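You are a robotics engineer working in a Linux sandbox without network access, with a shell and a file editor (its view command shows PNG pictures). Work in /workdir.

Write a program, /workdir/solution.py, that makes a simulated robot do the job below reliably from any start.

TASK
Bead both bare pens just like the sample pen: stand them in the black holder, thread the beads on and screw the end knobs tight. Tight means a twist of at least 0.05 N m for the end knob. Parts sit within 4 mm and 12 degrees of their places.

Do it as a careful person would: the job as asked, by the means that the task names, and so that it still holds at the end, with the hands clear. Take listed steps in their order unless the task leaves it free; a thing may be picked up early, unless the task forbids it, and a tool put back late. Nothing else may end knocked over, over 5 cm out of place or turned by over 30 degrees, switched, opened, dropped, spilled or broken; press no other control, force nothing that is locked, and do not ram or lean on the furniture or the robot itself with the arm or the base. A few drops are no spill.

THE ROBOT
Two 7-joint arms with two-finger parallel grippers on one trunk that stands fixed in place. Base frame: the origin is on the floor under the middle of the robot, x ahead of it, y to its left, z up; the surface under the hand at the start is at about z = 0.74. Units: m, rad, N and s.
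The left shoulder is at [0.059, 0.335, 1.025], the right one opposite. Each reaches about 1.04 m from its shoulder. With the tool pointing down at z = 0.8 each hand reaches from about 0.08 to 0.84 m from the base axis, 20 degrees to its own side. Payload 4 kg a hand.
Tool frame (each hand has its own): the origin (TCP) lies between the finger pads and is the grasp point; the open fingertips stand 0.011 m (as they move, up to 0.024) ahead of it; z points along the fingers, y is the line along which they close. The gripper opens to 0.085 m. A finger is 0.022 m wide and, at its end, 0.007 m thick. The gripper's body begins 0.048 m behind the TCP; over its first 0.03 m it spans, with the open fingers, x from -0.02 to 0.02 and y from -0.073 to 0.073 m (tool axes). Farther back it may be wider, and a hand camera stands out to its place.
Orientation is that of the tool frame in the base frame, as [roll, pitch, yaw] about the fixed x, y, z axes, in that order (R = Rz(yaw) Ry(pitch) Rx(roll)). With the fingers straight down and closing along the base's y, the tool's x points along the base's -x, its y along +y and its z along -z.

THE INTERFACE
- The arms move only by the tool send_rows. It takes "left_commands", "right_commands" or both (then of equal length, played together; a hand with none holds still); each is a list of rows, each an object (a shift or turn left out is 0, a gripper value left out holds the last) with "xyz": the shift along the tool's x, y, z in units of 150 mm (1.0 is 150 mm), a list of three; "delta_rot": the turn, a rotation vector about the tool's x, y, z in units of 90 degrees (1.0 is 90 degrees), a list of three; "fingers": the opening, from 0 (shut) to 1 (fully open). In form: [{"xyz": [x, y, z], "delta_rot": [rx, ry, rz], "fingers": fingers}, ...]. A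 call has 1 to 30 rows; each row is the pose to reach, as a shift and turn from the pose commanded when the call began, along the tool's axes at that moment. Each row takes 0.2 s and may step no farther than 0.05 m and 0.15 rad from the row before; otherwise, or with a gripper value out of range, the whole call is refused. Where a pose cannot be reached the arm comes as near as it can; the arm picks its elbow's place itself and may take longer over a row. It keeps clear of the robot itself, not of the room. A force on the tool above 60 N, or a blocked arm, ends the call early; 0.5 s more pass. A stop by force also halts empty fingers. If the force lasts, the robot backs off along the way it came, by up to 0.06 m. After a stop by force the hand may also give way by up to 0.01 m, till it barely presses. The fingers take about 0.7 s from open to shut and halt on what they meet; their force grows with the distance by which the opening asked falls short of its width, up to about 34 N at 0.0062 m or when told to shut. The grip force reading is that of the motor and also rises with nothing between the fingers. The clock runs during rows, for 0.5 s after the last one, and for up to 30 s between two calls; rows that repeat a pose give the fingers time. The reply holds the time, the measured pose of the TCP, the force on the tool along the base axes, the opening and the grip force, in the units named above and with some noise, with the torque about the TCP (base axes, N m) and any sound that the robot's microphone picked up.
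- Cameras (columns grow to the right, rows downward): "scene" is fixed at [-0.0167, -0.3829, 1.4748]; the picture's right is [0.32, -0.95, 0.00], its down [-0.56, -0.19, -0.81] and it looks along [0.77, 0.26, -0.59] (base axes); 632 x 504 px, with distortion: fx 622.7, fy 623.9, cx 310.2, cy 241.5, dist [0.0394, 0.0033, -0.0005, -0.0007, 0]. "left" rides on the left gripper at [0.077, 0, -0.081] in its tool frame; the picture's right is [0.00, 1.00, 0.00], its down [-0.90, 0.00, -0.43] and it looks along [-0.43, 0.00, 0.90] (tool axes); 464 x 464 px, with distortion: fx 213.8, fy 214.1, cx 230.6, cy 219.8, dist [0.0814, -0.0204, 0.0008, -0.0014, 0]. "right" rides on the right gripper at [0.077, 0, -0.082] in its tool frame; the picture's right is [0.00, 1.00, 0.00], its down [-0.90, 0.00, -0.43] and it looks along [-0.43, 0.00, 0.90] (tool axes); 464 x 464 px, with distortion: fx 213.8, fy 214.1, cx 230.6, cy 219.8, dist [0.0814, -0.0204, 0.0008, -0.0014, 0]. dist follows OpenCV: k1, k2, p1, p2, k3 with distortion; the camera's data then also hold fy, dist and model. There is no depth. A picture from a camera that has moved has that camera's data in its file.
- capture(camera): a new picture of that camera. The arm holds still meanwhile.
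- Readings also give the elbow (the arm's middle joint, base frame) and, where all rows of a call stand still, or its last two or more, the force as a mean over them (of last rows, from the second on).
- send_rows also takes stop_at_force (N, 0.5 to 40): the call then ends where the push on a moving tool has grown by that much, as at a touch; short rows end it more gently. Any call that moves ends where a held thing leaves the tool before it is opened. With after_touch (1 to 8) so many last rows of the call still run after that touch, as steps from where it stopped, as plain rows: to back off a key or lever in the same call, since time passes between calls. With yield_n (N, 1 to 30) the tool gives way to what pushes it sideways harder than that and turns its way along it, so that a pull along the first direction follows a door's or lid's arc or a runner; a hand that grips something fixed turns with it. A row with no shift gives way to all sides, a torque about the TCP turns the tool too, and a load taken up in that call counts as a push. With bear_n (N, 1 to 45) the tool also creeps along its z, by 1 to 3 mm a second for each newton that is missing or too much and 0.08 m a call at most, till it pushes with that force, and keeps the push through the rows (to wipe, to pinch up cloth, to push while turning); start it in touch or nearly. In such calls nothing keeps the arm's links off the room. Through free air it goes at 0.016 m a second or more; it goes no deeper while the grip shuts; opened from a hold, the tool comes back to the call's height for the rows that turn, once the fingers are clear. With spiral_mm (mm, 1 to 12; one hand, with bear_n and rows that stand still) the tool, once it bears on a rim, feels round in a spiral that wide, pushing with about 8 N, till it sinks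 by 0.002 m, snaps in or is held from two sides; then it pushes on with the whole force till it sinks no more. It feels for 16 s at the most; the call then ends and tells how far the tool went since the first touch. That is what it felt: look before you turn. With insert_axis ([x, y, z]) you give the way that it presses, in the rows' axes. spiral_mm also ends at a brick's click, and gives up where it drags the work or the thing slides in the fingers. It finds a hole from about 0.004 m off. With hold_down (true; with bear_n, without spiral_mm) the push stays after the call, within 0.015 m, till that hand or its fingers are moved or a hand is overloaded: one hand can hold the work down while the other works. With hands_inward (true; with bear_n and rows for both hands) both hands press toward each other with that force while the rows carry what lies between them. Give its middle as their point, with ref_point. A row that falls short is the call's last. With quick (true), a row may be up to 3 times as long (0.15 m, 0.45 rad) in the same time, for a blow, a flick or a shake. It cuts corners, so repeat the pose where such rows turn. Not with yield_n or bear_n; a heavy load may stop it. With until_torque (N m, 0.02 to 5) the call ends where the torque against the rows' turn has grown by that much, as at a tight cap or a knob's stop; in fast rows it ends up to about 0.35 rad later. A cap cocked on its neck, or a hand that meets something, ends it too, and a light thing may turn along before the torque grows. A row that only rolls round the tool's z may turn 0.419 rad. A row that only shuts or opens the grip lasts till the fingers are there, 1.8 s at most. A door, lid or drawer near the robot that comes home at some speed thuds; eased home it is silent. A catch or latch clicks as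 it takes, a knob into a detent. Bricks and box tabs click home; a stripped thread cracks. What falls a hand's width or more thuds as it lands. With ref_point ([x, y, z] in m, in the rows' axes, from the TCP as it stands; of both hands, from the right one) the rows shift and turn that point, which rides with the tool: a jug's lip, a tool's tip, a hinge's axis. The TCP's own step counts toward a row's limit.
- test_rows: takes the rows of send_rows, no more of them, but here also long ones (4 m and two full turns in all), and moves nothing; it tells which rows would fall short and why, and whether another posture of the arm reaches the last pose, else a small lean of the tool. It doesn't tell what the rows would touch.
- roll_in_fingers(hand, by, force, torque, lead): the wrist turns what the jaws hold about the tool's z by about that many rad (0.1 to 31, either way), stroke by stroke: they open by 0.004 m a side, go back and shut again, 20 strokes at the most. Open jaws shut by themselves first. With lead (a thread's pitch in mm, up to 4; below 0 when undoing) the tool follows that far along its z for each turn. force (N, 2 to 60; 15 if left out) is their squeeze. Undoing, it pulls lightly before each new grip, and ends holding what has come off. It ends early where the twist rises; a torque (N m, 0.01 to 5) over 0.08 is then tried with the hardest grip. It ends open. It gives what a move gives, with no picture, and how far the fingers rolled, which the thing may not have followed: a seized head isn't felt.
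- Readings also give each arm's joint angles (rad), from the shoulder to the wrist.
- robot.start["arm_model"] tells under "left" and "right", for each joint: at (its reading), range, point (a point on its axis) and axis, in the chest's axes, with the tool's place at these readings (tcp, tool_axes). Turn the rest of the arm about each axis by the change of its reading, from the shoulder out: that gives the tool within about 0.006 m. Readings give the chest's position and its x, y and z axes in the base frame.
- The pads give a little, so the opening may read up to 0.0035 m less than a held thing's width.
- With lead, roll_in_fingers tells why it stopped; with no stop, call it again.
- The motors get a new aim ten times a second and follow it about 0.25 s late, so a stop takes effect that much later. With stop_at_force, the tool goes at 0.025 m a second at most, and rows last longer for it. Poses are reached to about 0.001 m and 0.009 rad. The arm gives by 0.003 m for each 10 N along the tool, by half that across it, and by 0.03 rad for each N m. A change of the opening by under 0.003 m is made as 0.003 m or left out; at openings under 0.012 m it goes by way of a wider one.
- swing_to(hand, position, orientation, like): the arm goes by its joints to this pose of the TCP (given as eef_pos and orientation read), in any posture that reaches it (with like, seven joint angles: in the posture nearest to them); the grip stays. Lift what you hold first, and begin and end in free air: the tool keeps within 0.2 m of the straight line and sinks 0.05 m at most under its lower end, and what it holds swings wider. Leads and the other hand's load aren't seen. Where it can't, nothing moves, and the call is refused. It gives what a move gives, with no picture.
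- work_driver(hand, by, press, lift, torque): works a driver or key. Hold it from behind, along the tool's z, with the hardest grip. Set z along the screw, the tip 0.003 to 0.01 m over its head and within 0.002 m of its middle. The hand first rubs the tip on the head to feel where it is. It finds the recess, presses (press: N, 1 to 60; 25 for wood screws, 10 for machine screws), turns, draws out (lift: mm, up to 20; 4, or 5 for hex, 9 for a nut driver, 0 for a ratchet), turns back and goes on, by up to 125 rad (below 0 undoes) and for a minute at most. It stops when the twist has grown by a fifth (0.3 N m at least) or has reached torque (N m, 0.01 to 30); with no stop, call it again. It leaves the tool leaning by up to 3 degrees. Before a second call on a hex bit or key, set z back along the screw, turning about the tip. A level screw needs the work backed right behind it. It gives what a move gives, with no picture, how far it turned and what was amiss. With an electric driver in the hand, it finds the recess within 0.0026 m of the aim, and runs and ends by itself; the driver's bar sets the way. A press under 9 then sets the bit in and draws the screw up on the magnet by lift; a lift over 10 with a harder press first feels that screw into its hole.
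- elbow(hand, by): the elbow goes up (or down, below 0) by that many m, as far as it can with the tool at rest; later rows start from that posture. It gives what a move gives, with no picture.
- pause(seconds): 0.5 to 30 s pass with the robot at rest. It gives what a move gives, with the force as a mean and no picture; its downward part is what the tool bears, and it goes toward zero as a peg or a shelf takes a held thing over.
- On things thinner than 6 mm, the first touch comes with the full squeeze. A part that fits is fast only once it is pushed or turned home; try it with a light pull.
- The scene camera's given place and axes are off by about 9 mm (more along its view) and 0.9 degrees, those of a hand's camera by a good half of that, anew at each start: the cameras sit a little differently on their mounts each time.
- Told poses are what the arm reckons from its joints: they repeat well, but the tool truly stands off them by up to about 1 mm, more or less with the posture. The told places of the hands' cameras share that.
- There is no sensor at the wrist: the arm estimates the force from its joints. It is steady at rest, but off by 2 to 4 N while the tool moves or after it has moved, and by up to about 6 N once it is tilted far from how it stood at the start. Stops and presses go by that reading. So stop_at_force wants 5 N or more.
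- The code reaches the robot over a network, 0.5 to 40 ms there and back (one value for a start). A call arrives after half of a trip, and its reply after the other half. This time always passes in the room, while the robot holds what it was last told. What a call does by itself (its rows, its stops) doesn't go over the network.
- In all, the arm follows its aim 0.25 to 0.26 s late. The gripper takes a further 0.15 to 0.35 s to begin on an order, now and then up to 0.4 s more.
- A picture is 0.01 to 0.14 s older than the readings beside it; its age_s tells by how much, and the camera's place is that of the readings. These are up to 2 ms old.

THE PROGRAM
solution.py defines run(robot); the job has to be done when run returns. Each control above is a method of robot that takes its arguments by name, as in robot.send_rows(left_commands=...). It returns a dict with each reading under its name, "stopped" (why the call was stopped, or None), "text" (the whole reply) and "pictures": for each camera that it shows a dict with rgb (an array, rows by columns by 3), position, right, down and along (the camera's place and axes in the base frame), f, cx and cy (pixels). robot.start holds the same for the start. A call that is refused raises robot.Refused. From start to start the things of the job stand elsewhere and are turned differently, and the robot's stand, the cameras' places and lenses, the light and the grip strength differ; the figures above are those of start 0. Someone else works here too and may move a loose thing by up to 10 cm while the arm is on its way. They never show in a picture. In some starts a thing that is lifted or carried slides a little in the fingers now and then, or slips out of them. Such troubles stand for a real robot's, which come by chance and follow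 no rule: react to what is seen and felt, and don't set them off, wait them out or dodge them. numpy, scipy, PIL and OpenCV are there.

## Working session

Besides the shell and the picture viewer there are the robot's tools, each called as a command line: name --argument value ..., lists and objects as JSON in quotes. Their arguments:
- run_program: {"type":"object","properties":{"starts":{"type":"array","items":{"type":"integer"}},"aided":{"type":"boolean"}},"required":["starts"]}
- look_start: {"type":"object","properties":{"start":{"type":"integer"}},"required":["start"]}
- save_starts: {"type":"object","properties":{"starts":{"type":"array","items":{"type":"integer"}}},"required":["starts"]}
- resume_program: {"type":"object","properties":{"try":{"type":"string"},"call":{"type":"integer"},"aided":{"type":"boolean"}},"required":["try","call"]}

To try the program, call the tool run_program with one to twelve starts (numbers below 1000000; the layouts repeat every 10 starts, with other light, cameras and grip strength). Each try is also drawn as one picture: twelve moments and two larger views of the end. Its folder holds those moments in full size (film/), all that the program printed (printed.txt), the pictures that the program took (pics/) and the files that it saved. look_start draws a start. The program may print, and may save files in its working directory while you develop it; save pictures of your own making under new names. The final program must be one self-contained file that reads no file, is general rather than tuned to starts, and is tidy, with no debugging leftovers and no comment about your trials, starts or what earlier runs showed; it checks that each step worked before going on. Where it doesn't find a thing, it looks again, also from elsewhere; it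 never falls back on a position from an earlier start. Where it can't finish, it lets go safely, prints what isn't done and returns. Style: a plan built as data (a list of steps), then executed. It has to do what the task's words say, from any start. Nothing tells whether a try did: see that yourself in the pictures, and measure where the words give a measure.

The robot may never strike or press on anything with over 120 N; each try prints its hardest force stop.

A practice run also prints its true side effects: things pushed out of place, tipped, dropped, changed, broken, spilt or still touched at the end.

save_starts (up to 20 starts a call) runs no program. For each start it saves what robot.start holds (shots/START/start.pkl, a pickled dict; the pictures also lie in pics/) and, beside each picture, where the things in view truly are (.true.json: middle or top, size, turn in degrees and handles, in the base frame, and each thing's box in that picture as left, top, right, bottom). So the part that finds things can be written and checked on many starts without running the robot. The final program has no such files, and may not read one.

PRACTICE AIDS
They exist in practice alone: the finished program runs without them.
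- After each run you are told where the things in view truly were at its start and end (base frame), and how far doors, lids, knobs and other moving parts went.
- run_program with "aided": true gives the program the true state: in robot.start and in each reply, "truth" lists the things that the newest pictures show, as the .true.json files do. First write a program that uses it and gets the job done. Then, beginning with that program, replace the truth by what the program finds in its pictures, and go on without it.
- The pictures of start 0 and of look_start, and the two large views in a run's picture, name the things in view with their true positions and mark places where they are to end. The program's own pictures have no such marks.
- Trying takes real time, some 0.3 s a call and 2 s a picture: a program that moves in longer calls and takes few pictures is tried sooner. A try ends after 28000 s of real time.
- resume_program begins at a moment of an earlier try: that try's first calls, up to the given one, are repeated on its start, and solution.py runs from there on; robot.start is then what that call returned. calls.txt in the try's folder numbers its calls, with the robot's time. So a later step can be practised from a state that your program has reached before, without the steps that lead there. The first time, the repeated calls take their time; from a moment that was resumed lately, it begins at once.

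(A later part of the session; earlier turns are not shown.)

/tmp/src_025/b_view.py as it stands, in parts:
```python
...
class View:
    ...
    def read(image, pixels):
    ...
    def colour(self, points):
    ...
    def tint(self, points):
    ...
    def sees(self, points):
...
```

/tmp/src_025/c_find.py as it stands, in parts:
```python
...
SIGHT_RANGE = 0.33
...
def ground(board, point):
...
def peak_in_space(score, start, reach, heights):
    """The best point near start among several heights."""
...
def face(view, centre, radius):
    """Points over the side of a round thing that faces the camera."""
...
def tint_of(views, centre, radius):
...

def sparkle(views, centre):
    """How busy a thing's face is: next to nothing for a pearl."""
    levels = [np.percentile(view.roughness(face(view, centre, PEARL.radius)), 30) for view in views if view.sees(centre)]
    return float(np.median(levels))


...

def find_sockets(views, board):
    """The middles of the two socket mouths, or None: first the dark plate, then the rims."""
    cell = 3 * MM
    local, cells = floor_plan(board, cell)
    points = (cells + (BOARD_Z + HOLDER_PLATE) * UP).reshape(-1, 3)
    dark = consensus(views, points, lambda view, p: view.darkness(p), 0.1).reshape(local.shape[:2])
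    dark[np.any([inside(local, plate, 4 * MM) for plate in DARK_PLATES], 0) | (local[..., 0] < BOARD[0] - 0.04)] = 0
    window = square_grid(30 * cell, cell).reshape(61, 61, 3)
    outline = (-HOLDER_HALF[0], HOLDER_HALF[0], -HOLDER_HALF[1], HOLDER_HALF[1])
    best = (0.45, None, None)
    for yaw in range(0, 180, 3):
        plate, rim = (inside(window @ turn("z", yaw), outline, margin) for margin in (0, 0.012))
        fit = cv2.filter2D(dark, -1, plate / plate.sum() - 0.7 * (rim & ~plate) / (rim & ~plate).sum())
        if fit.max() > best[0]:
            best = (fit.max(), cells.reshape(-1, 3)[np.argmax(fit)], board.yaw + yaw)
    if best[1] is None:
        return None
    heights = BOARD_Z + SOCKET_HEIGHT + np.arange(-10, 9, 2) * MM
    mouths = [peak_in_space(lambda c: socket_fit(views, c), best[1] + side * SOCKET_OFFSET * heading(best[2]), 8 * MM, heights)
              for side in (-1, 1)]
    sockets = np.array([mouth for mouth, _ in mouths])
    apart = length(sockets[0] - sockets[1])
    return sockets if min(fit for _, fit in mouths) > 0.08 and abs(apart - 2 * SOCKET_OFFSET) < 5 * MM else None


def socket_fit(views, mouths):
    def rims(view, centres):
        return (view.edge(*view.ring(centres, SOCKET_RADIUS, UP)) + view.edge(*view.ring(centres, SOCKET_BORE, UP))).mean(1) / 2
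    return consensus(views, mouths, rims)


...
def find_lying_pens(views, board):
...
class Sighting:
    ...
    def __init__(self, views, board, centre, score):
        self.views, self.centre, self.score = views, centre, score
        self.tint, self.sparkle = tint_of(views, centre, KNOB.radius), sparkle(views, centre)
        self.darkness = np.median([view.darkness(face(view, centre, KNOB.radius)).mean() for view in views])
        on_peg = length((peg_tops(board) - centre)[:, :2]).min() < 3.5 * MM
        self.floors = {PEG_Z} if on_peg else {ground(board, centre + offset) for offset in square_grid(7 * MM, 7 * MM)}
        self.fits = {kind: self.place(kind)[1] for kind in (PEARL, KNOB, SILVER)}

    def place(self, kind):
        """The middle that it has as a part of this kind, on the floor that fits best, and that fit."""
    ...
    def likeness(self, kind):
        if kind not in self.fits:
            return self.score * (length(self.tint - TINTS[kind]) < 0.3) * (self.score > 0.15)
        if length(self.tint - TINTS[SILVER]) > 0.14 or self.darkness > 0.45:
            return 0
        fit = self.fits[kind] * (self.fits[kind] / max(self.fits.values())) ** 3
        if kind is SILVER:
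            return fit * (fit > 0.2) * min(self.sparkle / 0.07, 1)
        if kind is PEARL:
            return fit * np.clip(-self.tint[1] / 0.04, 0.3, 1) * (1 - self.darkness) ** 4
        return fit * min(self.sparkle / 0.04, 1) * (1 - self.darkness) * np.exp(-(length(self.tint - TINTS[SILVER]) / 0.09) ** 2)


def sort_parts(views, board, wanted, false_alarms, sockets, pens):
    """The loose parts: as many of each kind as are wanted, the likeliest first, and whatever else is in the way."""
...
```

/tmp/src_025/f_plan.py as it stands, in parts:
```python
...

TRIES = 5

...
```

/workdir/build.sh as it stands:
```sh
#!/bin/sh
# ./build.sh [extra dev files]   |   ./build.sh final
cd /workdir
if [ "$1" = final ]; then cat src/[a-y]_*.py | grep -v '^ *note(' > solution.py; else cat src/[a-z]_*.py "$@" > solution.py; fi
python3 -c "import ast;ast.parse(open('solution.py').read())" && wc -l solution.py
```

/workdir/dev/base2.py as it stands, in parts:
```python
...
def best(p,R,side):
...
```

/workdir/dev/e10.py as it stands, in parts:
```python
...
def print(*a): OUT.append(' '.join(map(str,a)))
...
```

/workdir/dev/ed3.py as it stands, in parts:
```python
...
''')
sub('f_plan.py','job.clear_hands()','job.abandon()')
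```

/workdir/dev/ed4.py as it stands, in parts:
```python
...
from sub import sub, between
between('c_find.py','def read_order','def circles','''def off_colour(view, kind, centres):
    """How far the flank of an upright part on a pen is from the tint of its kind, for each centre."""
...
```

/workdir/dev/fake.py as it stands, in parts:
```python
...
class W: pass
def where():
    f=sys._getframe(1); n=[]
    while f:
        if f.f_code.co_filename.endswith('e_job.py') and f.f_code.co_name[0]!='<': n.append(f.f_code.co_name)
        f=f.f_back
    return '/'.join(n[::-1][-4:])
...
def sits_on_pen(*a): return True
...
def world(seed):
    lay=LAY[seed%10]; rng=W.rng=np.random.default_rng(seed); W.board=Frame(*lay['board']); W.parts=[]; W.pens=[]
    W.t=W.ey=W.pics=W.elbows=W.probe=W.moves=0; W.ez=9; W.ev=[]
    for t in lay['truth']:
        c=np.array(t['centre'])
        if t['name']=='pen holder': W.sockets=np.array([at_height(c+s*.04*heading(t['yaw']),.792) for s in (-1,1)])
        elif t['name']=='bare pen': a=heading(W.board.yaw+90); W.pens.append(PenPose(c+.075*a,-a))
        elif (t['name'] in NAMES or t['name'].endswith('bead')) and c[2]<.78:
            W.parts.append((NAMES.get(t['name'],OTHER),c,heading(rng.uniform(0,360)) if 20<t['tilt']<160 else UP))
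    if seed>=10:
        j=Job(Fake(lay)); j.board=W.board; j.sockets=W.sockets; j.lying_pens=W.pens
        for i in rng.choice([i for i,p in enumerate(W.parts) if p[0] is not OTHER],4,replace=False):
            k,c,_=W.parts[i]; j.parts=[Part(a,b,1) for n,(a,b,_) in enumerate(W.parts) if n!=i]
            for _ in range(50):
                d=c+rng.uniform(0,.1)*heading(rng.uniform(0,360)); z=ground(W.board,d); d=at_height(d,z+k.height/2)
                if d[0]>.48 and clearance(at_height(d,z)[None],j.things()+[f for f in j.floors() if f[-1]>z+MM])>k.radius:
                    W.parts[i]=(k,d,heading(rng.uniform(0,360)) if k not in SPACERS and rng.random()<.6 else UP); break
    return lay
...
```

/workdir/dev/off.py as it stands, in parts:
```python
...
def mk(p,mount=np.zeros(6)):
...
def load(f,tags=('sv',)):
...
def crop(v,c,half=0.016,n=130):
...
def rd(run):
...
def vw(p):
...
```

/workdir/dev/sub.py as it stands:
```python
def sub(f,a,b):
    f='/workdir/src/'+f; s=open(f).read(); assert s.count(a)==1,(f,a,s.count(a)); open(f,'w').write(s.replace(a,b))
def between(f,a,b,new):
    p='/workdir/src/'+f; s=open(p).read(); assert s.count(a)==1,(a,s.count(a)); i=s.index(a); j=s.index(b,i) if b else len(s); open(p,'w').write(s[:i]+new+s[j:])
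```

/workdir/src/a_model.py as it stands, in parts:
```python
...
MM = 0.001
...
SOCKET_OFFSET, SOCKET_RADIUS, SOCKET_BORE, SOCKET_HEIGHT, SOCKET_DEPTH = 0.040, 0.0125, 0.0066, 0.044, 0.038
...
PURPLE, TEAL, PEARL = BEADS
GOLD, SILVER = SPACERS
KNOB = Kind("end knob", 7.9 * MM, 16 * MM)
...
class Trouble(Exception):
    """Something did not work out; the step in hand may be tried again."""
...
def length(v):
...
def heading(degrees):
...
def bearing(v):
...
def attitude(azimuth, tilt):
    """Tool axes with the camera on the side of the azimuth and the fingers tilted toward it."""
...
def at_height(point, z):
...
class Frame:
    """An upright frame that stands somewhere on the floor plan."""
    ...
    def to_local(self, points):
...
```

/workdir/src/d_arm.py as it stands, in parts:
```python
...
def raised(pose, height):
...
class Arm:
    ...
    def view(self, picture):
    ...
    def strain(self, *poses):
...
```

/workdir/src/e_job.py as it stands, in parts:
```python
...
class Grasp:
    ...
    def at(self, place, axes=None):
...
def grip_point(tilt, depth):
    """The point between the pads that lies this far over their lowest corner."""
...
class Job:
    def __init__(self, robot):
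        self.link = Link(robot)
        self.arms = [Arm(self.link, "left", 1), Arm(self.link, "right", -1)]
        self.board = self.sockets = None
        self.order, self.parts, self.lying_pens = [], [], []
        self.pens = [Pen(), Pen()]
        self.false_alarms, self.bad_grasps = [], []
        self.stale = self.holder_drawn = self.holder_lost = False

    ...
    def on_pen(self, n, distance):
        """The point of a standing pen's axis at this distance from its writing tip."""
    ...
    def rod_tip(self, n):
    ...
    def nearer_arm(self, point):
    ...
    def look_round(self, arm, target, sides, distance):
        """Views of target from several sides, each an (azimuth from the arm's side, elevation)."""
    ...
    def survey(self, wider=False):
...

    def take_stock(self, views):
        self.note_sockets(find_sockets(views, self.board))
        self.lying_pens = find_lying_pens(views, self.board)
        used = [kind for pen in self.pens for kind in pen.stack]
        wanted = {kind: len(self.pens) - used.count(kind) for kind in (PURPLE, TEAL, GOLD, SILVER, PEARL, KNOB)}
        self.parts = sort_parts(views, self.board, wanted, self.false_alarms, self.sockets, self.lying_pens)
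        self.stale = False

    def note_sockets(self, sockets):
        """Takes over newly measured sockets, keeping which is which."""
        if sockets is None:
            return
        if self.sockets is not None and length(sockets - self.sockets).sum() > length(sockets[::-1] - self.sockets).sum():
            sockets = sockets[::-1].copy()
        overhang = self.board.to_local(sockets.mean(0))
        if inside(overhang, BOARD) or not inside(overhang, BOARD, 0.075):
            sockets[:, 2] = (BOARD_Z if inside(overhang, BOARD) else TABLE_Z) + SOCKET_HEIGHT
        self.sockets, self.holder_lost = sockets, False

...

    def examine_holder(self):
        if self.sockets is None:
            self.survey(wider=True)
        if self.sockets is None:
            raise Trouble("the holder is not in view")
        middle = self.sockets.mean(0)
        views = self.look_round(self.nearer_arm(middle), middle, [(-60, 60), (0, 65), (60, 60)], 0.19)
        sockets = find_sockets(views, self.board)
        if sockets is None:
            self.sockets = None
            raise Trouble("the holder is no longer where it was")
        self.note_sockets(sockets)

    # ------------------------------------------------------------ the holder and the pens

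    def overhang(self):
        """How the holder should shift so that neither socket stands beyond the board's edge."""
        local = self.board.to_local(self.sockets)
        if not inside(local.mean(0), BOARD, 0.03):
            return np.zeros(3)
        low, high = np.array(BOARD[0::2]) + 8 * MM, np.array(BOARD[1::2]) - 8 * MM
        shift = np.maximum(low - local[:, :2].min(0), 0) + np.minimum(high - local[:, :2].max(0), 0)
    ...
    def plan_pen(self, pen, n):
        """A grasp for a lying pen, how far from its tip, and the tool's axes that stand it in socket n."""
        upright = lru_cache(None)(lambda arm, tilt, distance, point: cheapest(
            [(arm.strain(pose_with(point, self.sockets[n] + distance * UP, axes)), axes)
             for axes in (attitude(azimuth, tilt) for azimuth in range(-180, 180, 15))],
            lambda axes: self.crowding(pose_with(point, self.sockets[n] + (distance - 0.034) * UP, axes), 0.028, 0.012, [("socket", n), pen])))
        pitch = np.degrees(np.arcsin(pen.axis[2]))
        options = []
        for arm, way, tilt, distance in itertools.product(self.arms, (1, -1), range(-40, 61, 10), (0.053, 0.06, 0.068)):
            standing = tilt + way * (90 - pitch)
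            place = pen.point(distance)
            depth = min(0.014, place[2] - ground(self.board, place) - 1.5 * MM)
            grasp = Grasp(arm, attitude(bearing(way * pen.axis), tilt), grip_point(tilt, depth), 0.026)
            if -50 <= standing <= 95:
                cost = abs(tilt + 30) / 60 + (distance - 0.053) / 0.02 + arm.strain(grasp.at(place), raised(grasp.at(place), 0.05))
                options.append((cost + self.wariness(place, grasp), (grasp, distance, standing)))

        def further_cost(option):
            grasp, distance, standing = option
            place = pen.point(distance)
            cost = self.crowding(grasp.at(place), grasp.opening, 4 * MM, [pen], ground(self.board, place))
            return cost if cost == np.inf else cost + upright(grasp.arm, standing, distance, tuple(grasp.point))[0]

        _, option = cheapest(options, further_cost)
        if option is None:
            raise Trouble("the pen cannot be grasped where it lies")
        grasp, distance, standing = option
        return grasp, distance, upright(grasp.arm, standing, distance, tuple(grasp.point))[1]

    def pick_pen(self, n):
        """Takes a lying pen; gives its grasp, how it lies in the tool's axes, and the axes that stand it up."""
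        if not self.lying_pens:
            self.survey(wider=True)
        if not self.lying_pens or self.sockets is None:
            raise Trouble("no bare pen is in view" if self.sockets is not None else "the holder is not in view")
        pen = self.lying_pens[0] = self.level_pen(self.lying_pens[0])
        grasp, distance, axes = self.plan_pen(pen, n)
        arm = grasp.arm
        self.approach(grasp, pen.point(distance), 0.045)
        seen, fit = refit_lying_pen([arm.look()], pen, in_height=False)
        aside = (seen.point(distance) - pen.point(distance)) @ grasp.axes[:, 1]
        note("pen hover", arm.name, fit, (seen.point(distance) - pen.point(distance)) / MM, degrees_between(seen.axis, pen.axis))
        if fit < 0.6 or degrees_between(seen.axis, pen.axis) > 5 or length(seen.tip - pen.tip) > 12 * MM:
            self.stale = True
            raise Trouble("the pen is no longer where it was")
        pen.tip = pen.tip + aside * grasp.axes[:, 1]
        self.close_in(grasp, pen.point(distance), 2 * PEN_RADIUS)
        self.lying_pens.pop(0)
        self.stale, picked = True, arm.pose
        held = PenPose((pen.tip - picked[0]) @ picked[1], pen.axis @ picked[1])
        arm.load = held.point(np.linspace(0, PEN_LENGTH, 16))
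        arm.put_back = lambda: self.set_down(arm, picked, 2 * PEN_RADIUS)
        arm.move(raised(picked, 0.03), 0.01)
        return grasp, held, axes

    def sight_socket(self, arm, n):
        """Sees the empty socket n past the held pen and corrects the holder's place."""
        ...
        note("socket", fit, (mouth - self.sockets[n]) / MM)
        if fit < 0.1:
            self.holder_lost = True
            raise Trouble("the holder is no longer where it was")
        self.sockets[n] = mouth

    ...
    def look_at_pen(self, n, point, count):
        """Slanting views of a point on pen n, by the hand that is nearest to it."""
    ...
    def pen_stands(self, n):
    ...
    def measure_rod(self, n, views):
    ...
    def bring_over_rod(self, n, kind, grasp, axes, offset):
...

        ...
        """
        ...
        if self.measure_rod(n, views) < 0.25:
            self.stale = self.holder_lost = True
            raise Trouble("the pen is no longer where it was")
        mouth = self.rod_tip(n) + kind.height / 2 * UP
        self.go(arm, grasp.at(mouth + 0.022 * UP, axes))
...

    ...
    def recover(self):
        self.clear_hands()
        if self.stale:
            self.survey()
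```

```bash
cd /workdir && cat > dev/t38.py <<'E'
exec(open('/workdir/dev/fake.py').read().split("import io,contextlib")[0])
lay=world(int(sys.argv[1])); b=W.board
for k,c,a in W.parts:
    l=b.to_local(c)
    if k is TEAL: print(k.name,l,c,a)
print(b.to_local(W.sockets))
E
python3 dev/t38.py 33; grep -h "stock" runs/025_start3/notes.txt | cut -c1-50; grep -h "TROUBLE" runs/025_start*/notes.txt | cut -c1-170
```

```text
teal bead [ 0.014 -0.313  0.748] [ 0.68  -0.293  0.748] [0. 0. 1.]
teal bead [0.097 0.193 0.761] [0.789 0.208 0.761] [-0.91   0.415  0.   ]
[[ 0.062 -0.014  0.792]
 [ 0.081  0.064  0.792]]
  57.8 #20 stock [('purple', 0.47, 0.545, 0.285, 0
 417.5 #97 stock [('purple', 0.26, 0.63, 0.203, 0.
1295.5 #255 TROUBLE the beads on the pen cannot be told apart carry_out/call/inspect/read_order
1307.6 #257 TROUBLE the beads on the pen cannot be told apart carry_out/call/inspect/read_order
1319.7 #259 TROUBLE the beads on the pen cannot be told apart carry_out/call/inspect/read_order
  75.8 #22 TROUBLE the beads on the pen cannot be told apart carry_out/call/read_sample/read_order
  90.2 #24 TROUBLE the beads on the pen cannot be told apart carry_out/call/read_sample/read_order
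 104.8 #26 TROUBLE the beads on the pen cannot be told apart carry_out/call/read_sample/read_order
 194.5 #43 TROUBLE the purple bead is no longer where it was carry_out/call/thread/fetch/hover_over/give_up
 360.4 #83 TROUBLE the pearl bead is no longer where it was carry_out/call/thread/fetch/hover_over/give_up
 398.3 #95 TROUBLE the right arm fell short of its goal carry_out/recover/survey/tour/go/travel
 377.4 #83 TROUBLE the teal bead is no longer where it was carry_out/call/thread/fetch/hover_over/give_up
 432.8 #98 TROUBLE the right arm stopped: stopped in row 5 (right hand): the held thing left the tool; the commanded pose is now the measured one carry_out/call/thread/br
 452.9 #103 TROUBLE the left arm fell short of its goal carry_out/recover/survey/tour/go/travel
1339.9 #257 TROUBLE pen 2 does not look like the sample carry_out/call/inspect
1357.7 #261 TROUBLE pen 2 does not look like the sample carry_out/call/inspect
1375.5 #265 TROUBLE pen 2 does not look like the sample carry_out/call/inspect
 380.1 #91 TROUBLE the left elbow would meet the wall carry_out/call/thread/fetch/examine/look_round/<genexpr>/look_from/go/travel/send/rows_clear_of_wall
 396.2 #93 TROUBLE the left elbow would meet the wall carry_out/call/thread/fetch/examine/look_round/<genexpr>/look_from/go/travel/send/rows_clear_of_wall
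 411.9 #95 TROUBLE the left elbow would meet the wall carry_out/call/thread/fetch/examine/look_round/<genexpr>/look_from/go/travel/send/rows_clear_of_wall
 652.9 #153 TROUBLE the left arm fell short of its goal carry_out/call/put_on_knob/fetch/examine/look_round/<genexpr>/look_from/go/travel
 658.1 #153 TROUBLE the left arm fell short of its goal carry_out/recover/clear_hands/park/travel
1066.6 #224 TROUBLE the end knob cannot be grasped where it lies carry_out/call/put_on_knob/fetch/rehandle
1074.3 #224 TROUBLE the end knob cannot be grasped where it lies carry_out/call/put_on_knob/fetch/rehandle
1076.8 #224 TROUBLE the end knob cannot be grasped where it lies carry_out/call/put_on_knob/fetch/rehandle
 614.8 #137 TROUBLE the end knob is no longer where it was carry_out/call/put_on_knob/fetch/examine/give_up
1384.8 #269 TROUBLE pen 1 does not look like the sample carry_out/call/inspect
1396.8 #271 TROUBLE pen 1 does not look like the sample carry_out/call/inspect
1411.8 #275 TROUBLE the beads on the pen cannot be told apart carry_out/call/inspect/read_order
```

```bash
cd /workdir && cat >> dev/off.py <<'E'
def surveys(run):
    """(board, views, truth list) for each survey in a log, with the run's own calibration"""
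    L=rd(run); later={h:next(p for p in L if p['cam']==h and 'get_bearings' not in p['tag']) for h in ('left','right')}
    b=Frame(*later['left']['board']); groups=[]; last=-9
    for i,p in enumerate(L):
        if '/tour' in p['tag']:
            if i!=last+1: groups.append([])
            groups[-1].append(p); last=i
    for g in groups:
        V=[]; seen={}
        for p in g:
            v=mk(p,later[p['cam']]['mount']); v.white=later[p['cam']]['white']; V.append(v)
            for x in p['state'].get('truth',[]): seen[(x['name'],)+tuple(np.round(x['centre'],2))]=x
        yield b,V,list(seen.values())
E
cat > dev/t39.py <<'E'
exec(open('/workdir/dev/off.py').read())
T=[]
for s in range(10):
    for b,V,tr in surveys(f'025_start{s}'):
        for x in tr:
            c=np.array(x['centre'])
            if 'spacer' in x['name'] and c[2]<.78:
                near=[v for v in V if v.sees(c) and length(v.position-c)<SIGHT_RANGE]
                if not near: continue
                t=tint_of(near,c,KNOB.radius)
                lo=[np.percentile(v.tint(face(v,c,KNOB.radius))[:,1],25) for v in near]
                print(s,x['name'][:4],len(near),t,'p25: med %.2f min %.2f q25 %.2f'%(np.median(lo),min(lo),np.percentile(lo,25)))
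                T.append(crop(near[0],c,n=70))
E
python3 dev/t39.py | sort -k2,2 -s | awk '{print}' | cut -c1-80 | paste - - 
```

```text
0 gold 8 [ 0.051 -0.544] p25: med -0.59 min -0.83 q25 -0.79	0 gold 5 [ 0.149 -0.687] p25: med -0.80 min -0.81 q25 -0.81
0 silv 6 [-0.042 -0.011] p25: med -0.03 min -0.05 q25 -0.05	0 silv 6 [-0.026 -0.009] p25: med -0.03 min -0.04 q25 -0.04Traceback (most recent call last):
  File "<string>", line 55, in surveys
StopIteration

The above exception was the direct cause of the following exception:

Traceback (most recent call last):
  File "/workdir/dev/t39.py", line 4, in <module>
    for b,V,tr in surveys(f'025_start{s}'):
                  ~~~~~~~^^^^^^^^^^^^^^^^^
RuntimeError: generator raised StopIteration
```

```bash
cd /workdir && sed -i 's/for s in range(10):/for s in (0,2,3,4,5,6,7,8,9):/' dev/t39.py && python3 dev/t39.py > /tmp/a.txt; awk '{print $1,$2,$3,$(NF-7),$(NF-4),$NF}' /tmp/a.txt | sort -k2,2 -s | paste - - - -
```

```text
0 gold 8 -0.544] -0.59 -0.79	0 gold 5 -0.687] -0.80 -0.81	2 gold 8 -0.618] -0.68 -0.75	2 gold 7 -0.727] -0.78 -0.79
2 gold 5 -0.698] -0.75 -0.75	2 gold 6 -0.725] -0.79 -0.81	2 gold 10 -0.709] -0.75 -0.79	2 gold 10 -0.725] -0.79 -0.80
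3 gold 8 -0.765] -0.82 -0.86	3 gold 5 -0.721] -0.77 -0.81	3 gold 3 -0.763] -0.83 -0.83	4 gold 8 -0.696] -0.79 -0.85
4 gold 5 -0.675] -0.72 -0.76	5 gold 7 -0.636] -0.70 -0.80	5 gold 6 -0.715] -0.77 -0.79	5 gold 6 -0.738] -0.79 -0.81
5 gold 4 -0.731] -0.77 -0.78	6 gold 7 ] -0.42 -0.81	6 gold 6 -0.607] -0.68 -0.77	6 gold 5 -0.627] -0.74 -0.82
6 gold 4 -0.636] -0.72 -0.76	7 gold 8 -0.649] -0.70 -0.77	7 gold 4 -0.612] -0.66 -0.73	8 gold 8 -0.625] -0.70 -0.83
8 gold 5 -0.731] -0.79 -0.80	8 gold 6 -0.764] -0.82 -0.85	9 gold 8 -0.578] -0.64 -0.81	9 gold 6 ] -0.67 -0.70
0 silv 6 -0.011] -0.03 -0.05	0 silv 6 -0.009] -0.03 -0.04	2 silv 6 -0.024] -0.04 -0.04	2 silv 6 ] -0.02 -0.03
2 silv 4 -0.027] -0.04 -0.04	2 silv 4 -0.014] -0.02 -0.03	2 silv 6 -0.013] -0.02 -0.03	3 silv 5 -0.028] -0.04 -0.05
3 silv 6 -0.032] -0.04 -0.04	3 silv 4 -0.037] -0.04 -0.05	4 silv 5 -0.011] -0.02 -0.03	4 silv 6 -0.001] -0.01 -0.02
5 silv 6 -0.015] -0.03 -0.03	5 silv 6 -0.011] -0.02 -0.03	5 silv 5 -0.018] -0.03 -0.03	5 silv 5 -0.012] -0.02 -0.03
6 silv 6 -0.015] -0.03 -0.05	6 silv 6 -0.006] -0.02 -0.04	6 silv 5 -0.028] -0.04 -0.05	6 silv 5 -0.005] -0.03 -0.04
7 silv 6 -0.026] -0.04 -0.04	7 silv 5 -0.019] -0.03 -0.03	8 silv 5 -0.021] -0.04 -0.04	8 silv 6 -0.007] -0.02 -0.02
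9 silv 5 -0.005] -0.03 -0.05	9 silv 6 -0.002] -0.02 -0.03		
```

```bash
cd /workdir && python3 - <<'E'
import pickle,collections
L=pickle.load(open('dev/layouts.pkl','rb'))
for l in L[:3]: print(dict(collections.Counter(t['name'] for t in l['truth'])))
print(set(t['name'] for l in L for t in l['truth']))
E
cat > dev/ed10.py <<'E'
import sys; sys.path.insert(0,'/workdir/dev')
from sub import *
sub('c_find.py','''def sparkle(views, centre):''','''def yellowness(views, centre):
    """How yellow a thing is where that shows best: a gold spacer's flat face mirrors the room without colour."""
    return -np.percentile([np.percentile(view.tint(face(view, centre, KNOB.radius))[:, 1], 25) for view in views], 25)


def sparkle(views, centre):''')
sub('c_find.py','''        self.darkness = np.median''','''        self.yellowness = yellowness(views, centre)
        self.darkness = np.median''')
sub('c_find.py','''        if kind not in self.fits:
            return''','''        if kind is GOLD:
            return self.score * (self.yellowness > 0.5 and -0.15 < self.tint[0] < 0.35 and self.score > 0.15)
        if kind not in self.fits:
            return''')
sub('c_find.py','> 0.14 or self.darkness > 0.45:','> 0.14 or self.darkness > 0.45 or self.yellowness > 0.35:')
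E
python3 dev/ed10.py
cat > dev/t40.py <<'E'
import os; os.environ['OMP_NUM_THREADS']=os.environ['OPENBLAS_NUM_THREADS']='1'
exec(open('/workdir/dev/off.py').read())
NAMES={'purple rhinestone bead':PURPLE,'teal rhinestone bead':TEAL,'pearl bead':PEARL,'gold spacer':GOLD,'silver spacer':SILVER,'end knob':KNOB}
for run in sys.argv[1:]:
    for b,V,tr in surveys(run):
        loose=[(NAMES[x['name']],np.array(x['centre'])) for x in tr if x['name'] in NAMES and x['centre'][2]<.78]
        loose=[l for i,l in enumerate(loose) if not any(m[0] is l[0] and length(m[1]-l[1])<.005 for m in loose[:i])]
        wanted={k:sum(l[0] is k for l in loose) for k in (PURPLE,TEAL,GOLD,SILVER,PEARL,KNOB)}
        so=find_sockets(V,b); P=sort_parts(V,b,wanted,[],so,find_lying_pens(V,b)); o=[]
        for k,c in loose:
            m=[p for p in P if p.kind is k and length(p.centre-c)<.006]
            o.append(f'{k.name[:2]}{length(m[0].centre-c)*1e3:.1f}/{m[0].score:.2f}' if m else f'MISS {k.name} {b.to_local(c)}')
        print(run,len(V),*o,flush=True)
E
(python3 dev/t40.py 025_start{0,2,3,4} > /tmp/a.txt & python3 dev/t40.py 025_start{5,6,7,8,9} > /tmp/b.txt; wait; cat /tmp/a.txt /tmp/b.txt)
```

```text
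025_start0 18 pu0.7/0.52 si0.7/0.58 pe1.3/0.35 go0.0/0.63 te0.5/0.49 pu0.1/0.63 si0.9/0.48 pe0.4/0.37 go0.6/0.61 te0.5/0.53 en2.3/0.20 en0.3/0.21
025_start2 18 pu0.6/0.46 si0.5/0.60 pe0.5/0.23 go0.6/0.62 te0.8/0.41 pu0.2/0.58 si0.2/0.57 pe1.2/0.59 go0.8/0.54 te0.7/0.50 en1.4/0.08 en1.0/0.17
025_start2 14 pu0.9/0.38 si0.5/0.52 pe0.2/0.20 go0.9/0.59 te1.1/0.36 pu0.2/0.51 si0.5/0.49 pe1.1/0.57 go0.8/0.50 te0.8/0.50 en1.6/0.09 en0.8/0.17
025_start2 26 pu0.5/0.41 pe0.8/0.22 go0.9/0.61 te1.1/0.38 si1.1/0.46 pe0.2/0.37 go1.8/0.49 te0.4/0.54 en1.8/0.10 en0.8/0.19
025_start3 18 pu2.1/0.28 si1.2/0.62 pe0.5/0.22 go1.3/0.62 te1.5/0.50 pu0.6/0.47 si1.8/0.56 pe1.2/0.56 go1.5/0.66 te1.4/0.38 en1.7/0.25 en0.9/0.10
025_start3 14 pu0.9/0.26 pe0.9/0.19 te1.3/0.34 si1.1/0.52 go1.4/0.56 te0.6/0.29 en1.0/0.25 en1.9/0.05
025_start3 5 pu1.4/0.26 MISS pearl bead [-0.134 -0.251  0.756] MISS teal bead [ 0.032 -0.383  0.749] MISS silver spacer [ 0.019 -0.229  0.761] MISS gold spacer [-0.038 -0.229  0.761] te1.6/0.34 MISS end knob [-0.012 -0.105  0.756] MISS end knob [-0.177  0.048  0.748]
025_start4 18 pu1.5/0.35 si0.5/0.59 pe0.6/0.23 go1.2/0.61 te0.7/0.59 pu0.7/0.52 si1.0/0.58 pe0.3/0.34 go0.7/0.64 te0.8/0.40 en2.1/0.17 en0.3/0.22
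025_start5 18 pu1.0/0.35 si0.2/0.54 pe1.2/0.28 go0.4/0.65 te1.2/0.38 pu0.6/0.54 si1.2/0.57 pe1.3/0.63 go0.7/0.60 te0.7/0.48 en0.3/0.13 en0.8/0.19
025_start5 24 pu1.7/0.36 si0.2/0.53 pe1.1/0.32 go0.6/0.61 te1.4/0.35 pu0.2/0.55 si1.5/0.54 pe1.4/0.59 go0.7/0.60 te0.1/0.47 en0.6/0.22 en0.9/0.19
025_start6 18 pu0.9/0.50 si0.8/0.56 pe0.7/0.34 go0.9/0.57 te0.9/0.54 pu0.2/0.54 si0.3/0.57 pe0.7/0.42 go0.5/0.62 te1.0/0.47 MISS end knob [ 0.108 -0.096  0.756] en0.9/0.19
025_start6 24 pu0.3/0.51 si0.3/0.53 pe0.5/0.36 go0.7/0.53 te1.4/0.54 pu0.3/0.52 si1.3/0.50 pe0.5/0.33 go1.2/0.58 te0.6/0.46 en1.2/0.09 en0.5/0.21
025_start7 18 pu2.0/0.43 si0.8/0.59 pe1.7/0.26 go1.2/0.65 te1.4/0.55 pu1.3/0.58 si1.6/0.60 pe1.8/0.46 go1.8/0.64 te1.8/0.41 en1.4/0.36 en1.6/0.21
025_start8 18 pu0.5/0.48 si1.2/0.59 pe1.7/0.18 go1.4/0.59 te0.9/0.51 pu1.3/0.50 si1.0/0.56 pe1.0/0.40 go0.9/0.61 te1.2/0.41 en1.1/0.18 en0.8/0.16
025_start8 14 go1.4/0.56 te0.6/0.34 en2.3/0.16 en0.8/0.19
025_start9 18 pu0.6/0.49 si0.7/0.58 pe0.9/0.26 go0.4/0.64 te0.7/0.60 pu0.4/0.60 si1.1/0.56 pe0.6/0.58 go1.1/0.63 te0.5/0.51 en1.0/0.14 en0.4/0.22
025_start9 14 en0.4/0.19 en1.6/0.13Traceback (most recent call last):
  File "<stdin>", line 3, in <module>
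KeyError: slice(None, 3, None)
```

```bash
cd /workdir && cat > dev/t41.py <<'E'
import os; os.environ['OMP_NUM_THREADS']=os.environ['OPENBLAS_NUM_THREADS']='1'
exec(open('/workdir/dev/off.py').read())
src=open('/workdir/src/c_find.py').read(); i=src.index('def find_sockets'); j=src.index('def socket_fit')
f=src[i:j].replace("best = (0.45,","best = (0.0,").replace("    return sockets if","    print(' plate %.2f'%best[0],board.to_local(best[1])[:2],round(best[2]-board.yaw),'fits',[round(x[1],2) for x in mouths],'apart %.1f'%(apart*1e3),sockets[:,2],end=' ')\n    return sockets if")
exec(f)
for run in sys.argv[1:]:
    for b,V,tr in surveys(run):
        h=[x for x in tr if x['name']=='pen holder']
        print(run[-1],len(V),end=''); so=find_sockets(V,b); print('OK' if so is not None else 'NONE', *( [b.to_local(h[-1]['centre'])[:2],round(h[-1]['yaw']-b.yaw)%180] if h else []))
E
(python3 dev/t41.py 025_start{0,2,3,4} > /tmp/a.txt & python3 dev/t41.py 025_start{5,6,7,8,9} > /tmp/b.txt; wait; cat /tmp/a.txt /tmp/b.txt); python3 -c "
import pickle
L=pickle.load(open('/workdir/dev/layouts.pkl','rb'))
print(set(t['name'] for l in L.values() for t in l['truth']))"
```

```text
0 18 plate 0.84 [ 0.112 -0.011] 102 fits [0.49, 0.47] apart 79.8 [0.79 0.79] OK [ 0.115 -0.011] 102
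2 18 plate 0.82 [ 0.13  -0.017] 3 fits [0.27, 0.33] apart 80.6 [0.796 0.786] OK [ 0.14  -0.016] 2
2 14 plate 0.81 [ 0.1   -0.014] 3 fits [0.26, 0.32] apart 76.1 [0.79  0.794] OK [ 0.103 -0.015] 2
2 26 plate 0.78 [ 0.1   -0.014] 3 fits [0.28, 0.34] apart 80.0 [0.79 0.79] OK [ 0.103 -0.015] 2
3 18 plate 0.86 [0.07  0.025] 75 fits [0.34, 0.45] apart 79.2 [0.79  0.792] OK [0.071 0.025] 76
3 14 plate 0.84 [0.07  0.025] 75 fits [0.26, 0.28] apart 79.2 [0.792 0.792] OK [0.071 0.025] 76
3 5 plate 0.82 [0.07  0.028] 75 fits [0.28, 0.27] apart 79.2 [0.792 0.792] OK [0.071 0.025] 76
4 18 plate 0.85 [ 0.109 -0.011] 72 fits [0.45, 0.46] apart 79.3 [0.79  0.792] OK [ 0.11  -0.012] 73
5 18 plate 0.84 [0.124 0.031] 3 fits [0.4, 0.37] apart 88.6 [0.79  0.782] NONE [0.128 0.032] 2
5 24 plate 0.82 [0.124 0.031] 3 fits [0.45, 0.5] apart 78.9 [0.79 0.79] OK [0.128 0.032] 2
6 18 plate 0.86 [0.127 0.055] 12 fits [0.42, 0.44] apart 86.8 [0.79  0.784] NONE [0.13  0.054] 12
6 24 plate 0.82 [0.127 0.055] 12 fits [0.45, 0.52] apart 80.0 [0.79 0.79] OK [0.13  0.054] 12
7 18 plate 0.83 [0.094 0.025] 0 fits [0.46, 0.51] apart 80.0 [0.79 0.79] OK [0.098 0.024] 179
8 18 plate 0.87 [0.103 0.001] 102 fits [0.35, 0.4] apart 81.0 [0.79 0.79] OK [0.104 0.001] 102
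8 14 plate 0.85 [0.1   0.001] 102 fits [0.25, 0.26] apart 80.3 [0.79  0.792] OK [0.102 0.   ] 102
9 18 plate 0.83 [0.121 0.007] 42 fits [0.43, 0.47] apart 81.0 [0.79  0.788] OK [0.122 0.007] 42
9 14 plate 0.80 [0.097 0.004] 39 fits [0.28, 0.32] apart 79.0 [0.79  0.792] OK [0.099 0.005] 39
{'pen holder', 'purple rhinestone bead', 'pink rhinestone bead', 'pen rest', 'sample pen', 'bare pen', 'silver spacer', 'gold spacer', 'black rhinestone bead', 'pearl bead', 'bead peg plate', 'end knob', 'teal rhinestone bead', 'pen parts board'}
```

```bash
cd /workdir && cat > dev/ed11.py <<'E'
import sys; sys.path.insert(0,'/workdir/dev')
from sub import *
between('c_find.py','    mouths = [peak_in_space(lambda c: socket_fit','def socket_fit','''    mouths = [[peak_in_space(lambda c: socket_fit(views, c), best[1] + side * SOCKET_OFFSET * heading(best[2]), 8 * MM, [z])
               for z in heights] for side in (-1, 1)]
    pairs = [(a, b) for a, b in itertools.product(*mouths)
             if min(a[1], b[1]) > 0.08 and abs(length(a[0] - b[0]) - 2 * SOCKET_OFFSET) < 2.5 * MM]
    return np.array([mouth for mouth, _ in max(pairs, key=lambda pair: pair[0][1] + pair[1][1])]) if pairs else None


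''')
sub('e_job.py','self.stale = self.holder_drawn = self.holder_lost = False','''self.stale = self.holder_drawn = False
        self.holder_lost = self.holder_rough = True''')
between('e_job.py','    def take_stock','        self.lying_pens = find','''    def take_stock(self, views):
        sockets = find_sockets(views, self.board)
        if sockets is not None and (self.holder_lost or length(sockets.mean(0) - self.sockets.mean(0)) > 8 * MM):
            self.note_sockets(sockets)
            self.holder_rough = True
''')
between('e_job.py','        if sockets is None:\n            return\n','        overhang = self.board.to_local','''        if self.sockets is not None and np.dot(sockets[1] - sockets[0], self.sockets[1] - self.sockets[0]) < 0:
            sockets = sockets[::-1].copy()
''')
between('e_job.py','    def examine_holder','    # ------------------------------------------------------------ the holder and','''    def examine_holder(self):
        if self.holder_lost:
            self.survey(wider=True)
        if self.holder_lost:
            raise Trouble("the holder is not in view")
        middle = self.sockets.mean(0)
        views = self.look_round(self.nearer_arm(middle), middle, [(-60, 60), (0, 65), (60, 60)], 0.19)
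        sockets = find_sockets(views, self.board)
        if sockets is None:
            self.lose_holder()
        self.note_sockets(sockets)
        self.holder_rough = False

    def lose_holder(self):
        self.stale = self.holder_lost = self.holder_rough = True
        raise Trouble("the holder is no longer where it was")

''')
sub('e_job.py','''            self.holder_lost = True
            raise Trouble("the holder is no longer where it was")
        self.sockets[n] = mouth''','''            self.lose_holder()
        self.sockets[n] = mouth''')
s=open('/workdir/src/e_job.py').read()
a='''            self.stale = self.holder_lost = True
            raise Trouble("the pen is no longer where it was")
'''
assert s.count(a)==2; open('/workdir/src/e_job.py','w').write(s.replace(a,'            self.lose_holder()\n'))
sub('e_job.py','''        if not self.lying_pens or self.sockets is None:
            raise Trouble("no bare pen is in view" if self.sockets is not None else "the holder is not in view")
''','''        if not self.lying_pens:
            raise Trouble("no bare pen is in view")
''')
sub('e_job.py','''        if self.stale:
            self.survey()
''','''        if self.stale:
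            self.survey()
        if self.holder_rough and self.order:
            self.examine_holder()
''')
# pen grasp: shallower choices
sub('e_job.py','''        for arm, way, tilt, distance in itertools.product(self.arms, (1, -1), range(-40, 61, 10), (0.053, 0.06, 0.068)):
''','''        for arm, way, tilt, distance, depth in itertools.product(
                self.arms, (1, -1), range(-40, 61, 10), (0.053, 0.06, 0.068), (0.014, 0.005)):
''')
sub('e_job.py','''            depth = min(0.014, place[2] - ground(self.board, place) - 1.5 * MM)
            grasp = Grasp(arm, attitude(bearing(way * pen.axis), tilt), grip_point(tilt, depth), 0.026)
''','''            point = grip_point(tilt, min(depth, place[2] - ground(self.board, place) - 1.5 * MM))
            grasp = Grasp(arm, attitude(bearing(way * pen.axis), tilt), point, 0.026 if depth > 0.01 else 0.019)
''')
sub('e_job.py','''cost = abs(tilt + 30) / 60 + (distance - 0.053) / 0.02 + arm.strain(grasp.at(place), raised(grasp.at(place), 0.05))
                options''','''cost = abs(tilt + 30) / 60 + (distance - 0.053) / 0.02 + (0.014 - depth) / 0.004
                cost += arm.strain(grasp.at(place), raised(grasp.at(place), 0.05))
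                options''')
sub('f_plan.py','TRIES = 5','TRIES = 8')
E
python3 dev/ed11.py; cat > dev/t41.py <<'E'
import os; os.environ['OMP_NUM_THREADS']=os.environ['OPENBLAS_NUM_THREADS']='1'
exec(open('/workdir/dev/off.py').read())
def err(so,tr):
    h=[x for x in tr if x['name']=='pen holder']
    if so is None or not h: return so if so is None else '?'
    t=np.array([at_height(np.array(h[-1]['centre'])+s*.04*heading(h[-1]['yaw']),.792) for s in (-1,1)])
    return np.round(min((so-t,so[::-1]-t),key=lambda d: length(d).sum()).ravel()*1e3).astype(int)
for run in sys.argv[1:]:
    o=[]
    for b,V,tr in surveys(run): o.append(f'{len(V)}:{err(find_sockets(V,b),tr)}')
    L=rd(run); I=[i for i,p in enumerate(L) if 'examine_holder/look_round' in p['tag']]
    for k in range(0,len(I),3):
        P=[L[i] for i in I[k:k+3]]; o.append(f'ex:{err(find_sockets([vw(p) for p in P],b),sum((p["state"]["truth"] for p in P),[]))}')
    print(run[-1],*o,flush=True)
E
(python3 dev/t41.py 025_start{0,2,3,4} > /tmp/a.txt & python3 dev/t41.py 025_start{5,6,7,8,9} > /tmp/b.txt; wait; cat /tmp/a.txt /tmp/b.txt)
```

```text
0 18:[ 0  0 -2  1  0 -2] ex:[ 0  0 -2  0  0 -2]
2 18:[ 2  1  4  2  1 -6] 14:[-2 -1  0 -3  1  2] 26:[-1 -1 -2 -1  0 -2] ex:[ 1  0  0  1  0 -8] ex:[ 0  1 -2  0  1 -2]
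3 18:[ 1  1 -2 -1  1  0] 14:[ 1  1  0 -1  1  0] 5:[1 2 0 0 1 0] ex:[0 1 0 0 0 0]
4 18:[-2  1  0  0  1 -2] ex:[ 0  2 -2 -1  1  0]
5 18:[ 2  1 -4  0  0 -2] 24:[-1  1 -2  0  0 -2] ex:[-1  0 -2 -2  0 -2] ex:[ 0  1 -2 -1 -1 -2]
6 18:[ 0  1 -2  0  1 -2] 24:[ 0 -1 -2  0 -1 -2] ex:[ 2 -1 -4  0  1 -2] ex:[ 1  1 -4  0  1 -4]
7 18:[-1  1 -2 -1  1 -2] ex:[-1  0 -2 -2  0  0] ex:[-3  0 -2 -3  0 -2]
8 18:[ 0 -2 -2  2  0 -2] 14:[ 2 -1 -2  1 -1  0] ex:[-1 -2 -2 -1  0 -2]
9 18:[ 1  0 -2  2  0 -4] 14:[ 1 -1 -2  0 -1  0] ex:[ 1  0 -2  1  0 -2] ex:[ 0  0  0  1  0 -2]
```

```bash
cd /workdir && cat > dev/ed12.py <<'E'
import sys; sys.path.insert(0,'/workdir/dev')
from sub import *
between('e_job.py','    def pen_stands','    # ------------------------------------------------------------ loose parts','''    def pen_stands(self, n):
        def rod_shows():
            return self.measure_rod(n, self.look_at_pen(n, self.on_pen(n, 0.135), 2)) > 0.2

        if self.pens[n].standing and not rod_shows():
            self.survey()
            self.examine_holder()
            self.pens[n].standing = rod_shows()
        return self.pens[n].standing

''')
between('e_job.py','            if not any(sits_on_pen','        return len(stack) >= count','''            if not any(sits_on_pen(self.look_at_pen(n, centre, views), kind, centre) for views in (2, 3)):
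                stack.pop()
                self.stale = True
                if self.measure_rod(n, self.look_at_pen(n, self.rod_tip(n), 3)) < 0.2:
                    stack.append(kind)
                    self.lose_holder()
''')
E
python3 dev/ed12.py; (python3 dev/fake.py 5 7 > /tmp/a.txt & python3 dev/fake.py 17 18 > /tmp/b.txt; wait; cat /tmp/a.txt /tmp/b.txt | cut -c1-380); ./build.sh
```

```text
5 OK t=867 pics=211 re=3 elb=1 ey=0.50 ez=1.02 cpu=70 T[the left elbow would meet the wall @thread/fetch/hover_over/approach/go/travel/send/rows_clear_of_wall]
6 OK t=752 pics=188 re=0 elb=0 ey=0.48 ez=1.03 cpu=33
17 FAIL stand pen 1 in the holder; sta t=91 pics=28 re=0 elb=0 ey=0.44 ez=1.24 cpu=11 T[the pen cannot be grasped where it lies @stand_pen/pick_pen/plan_pen]
2202 solution.py
```

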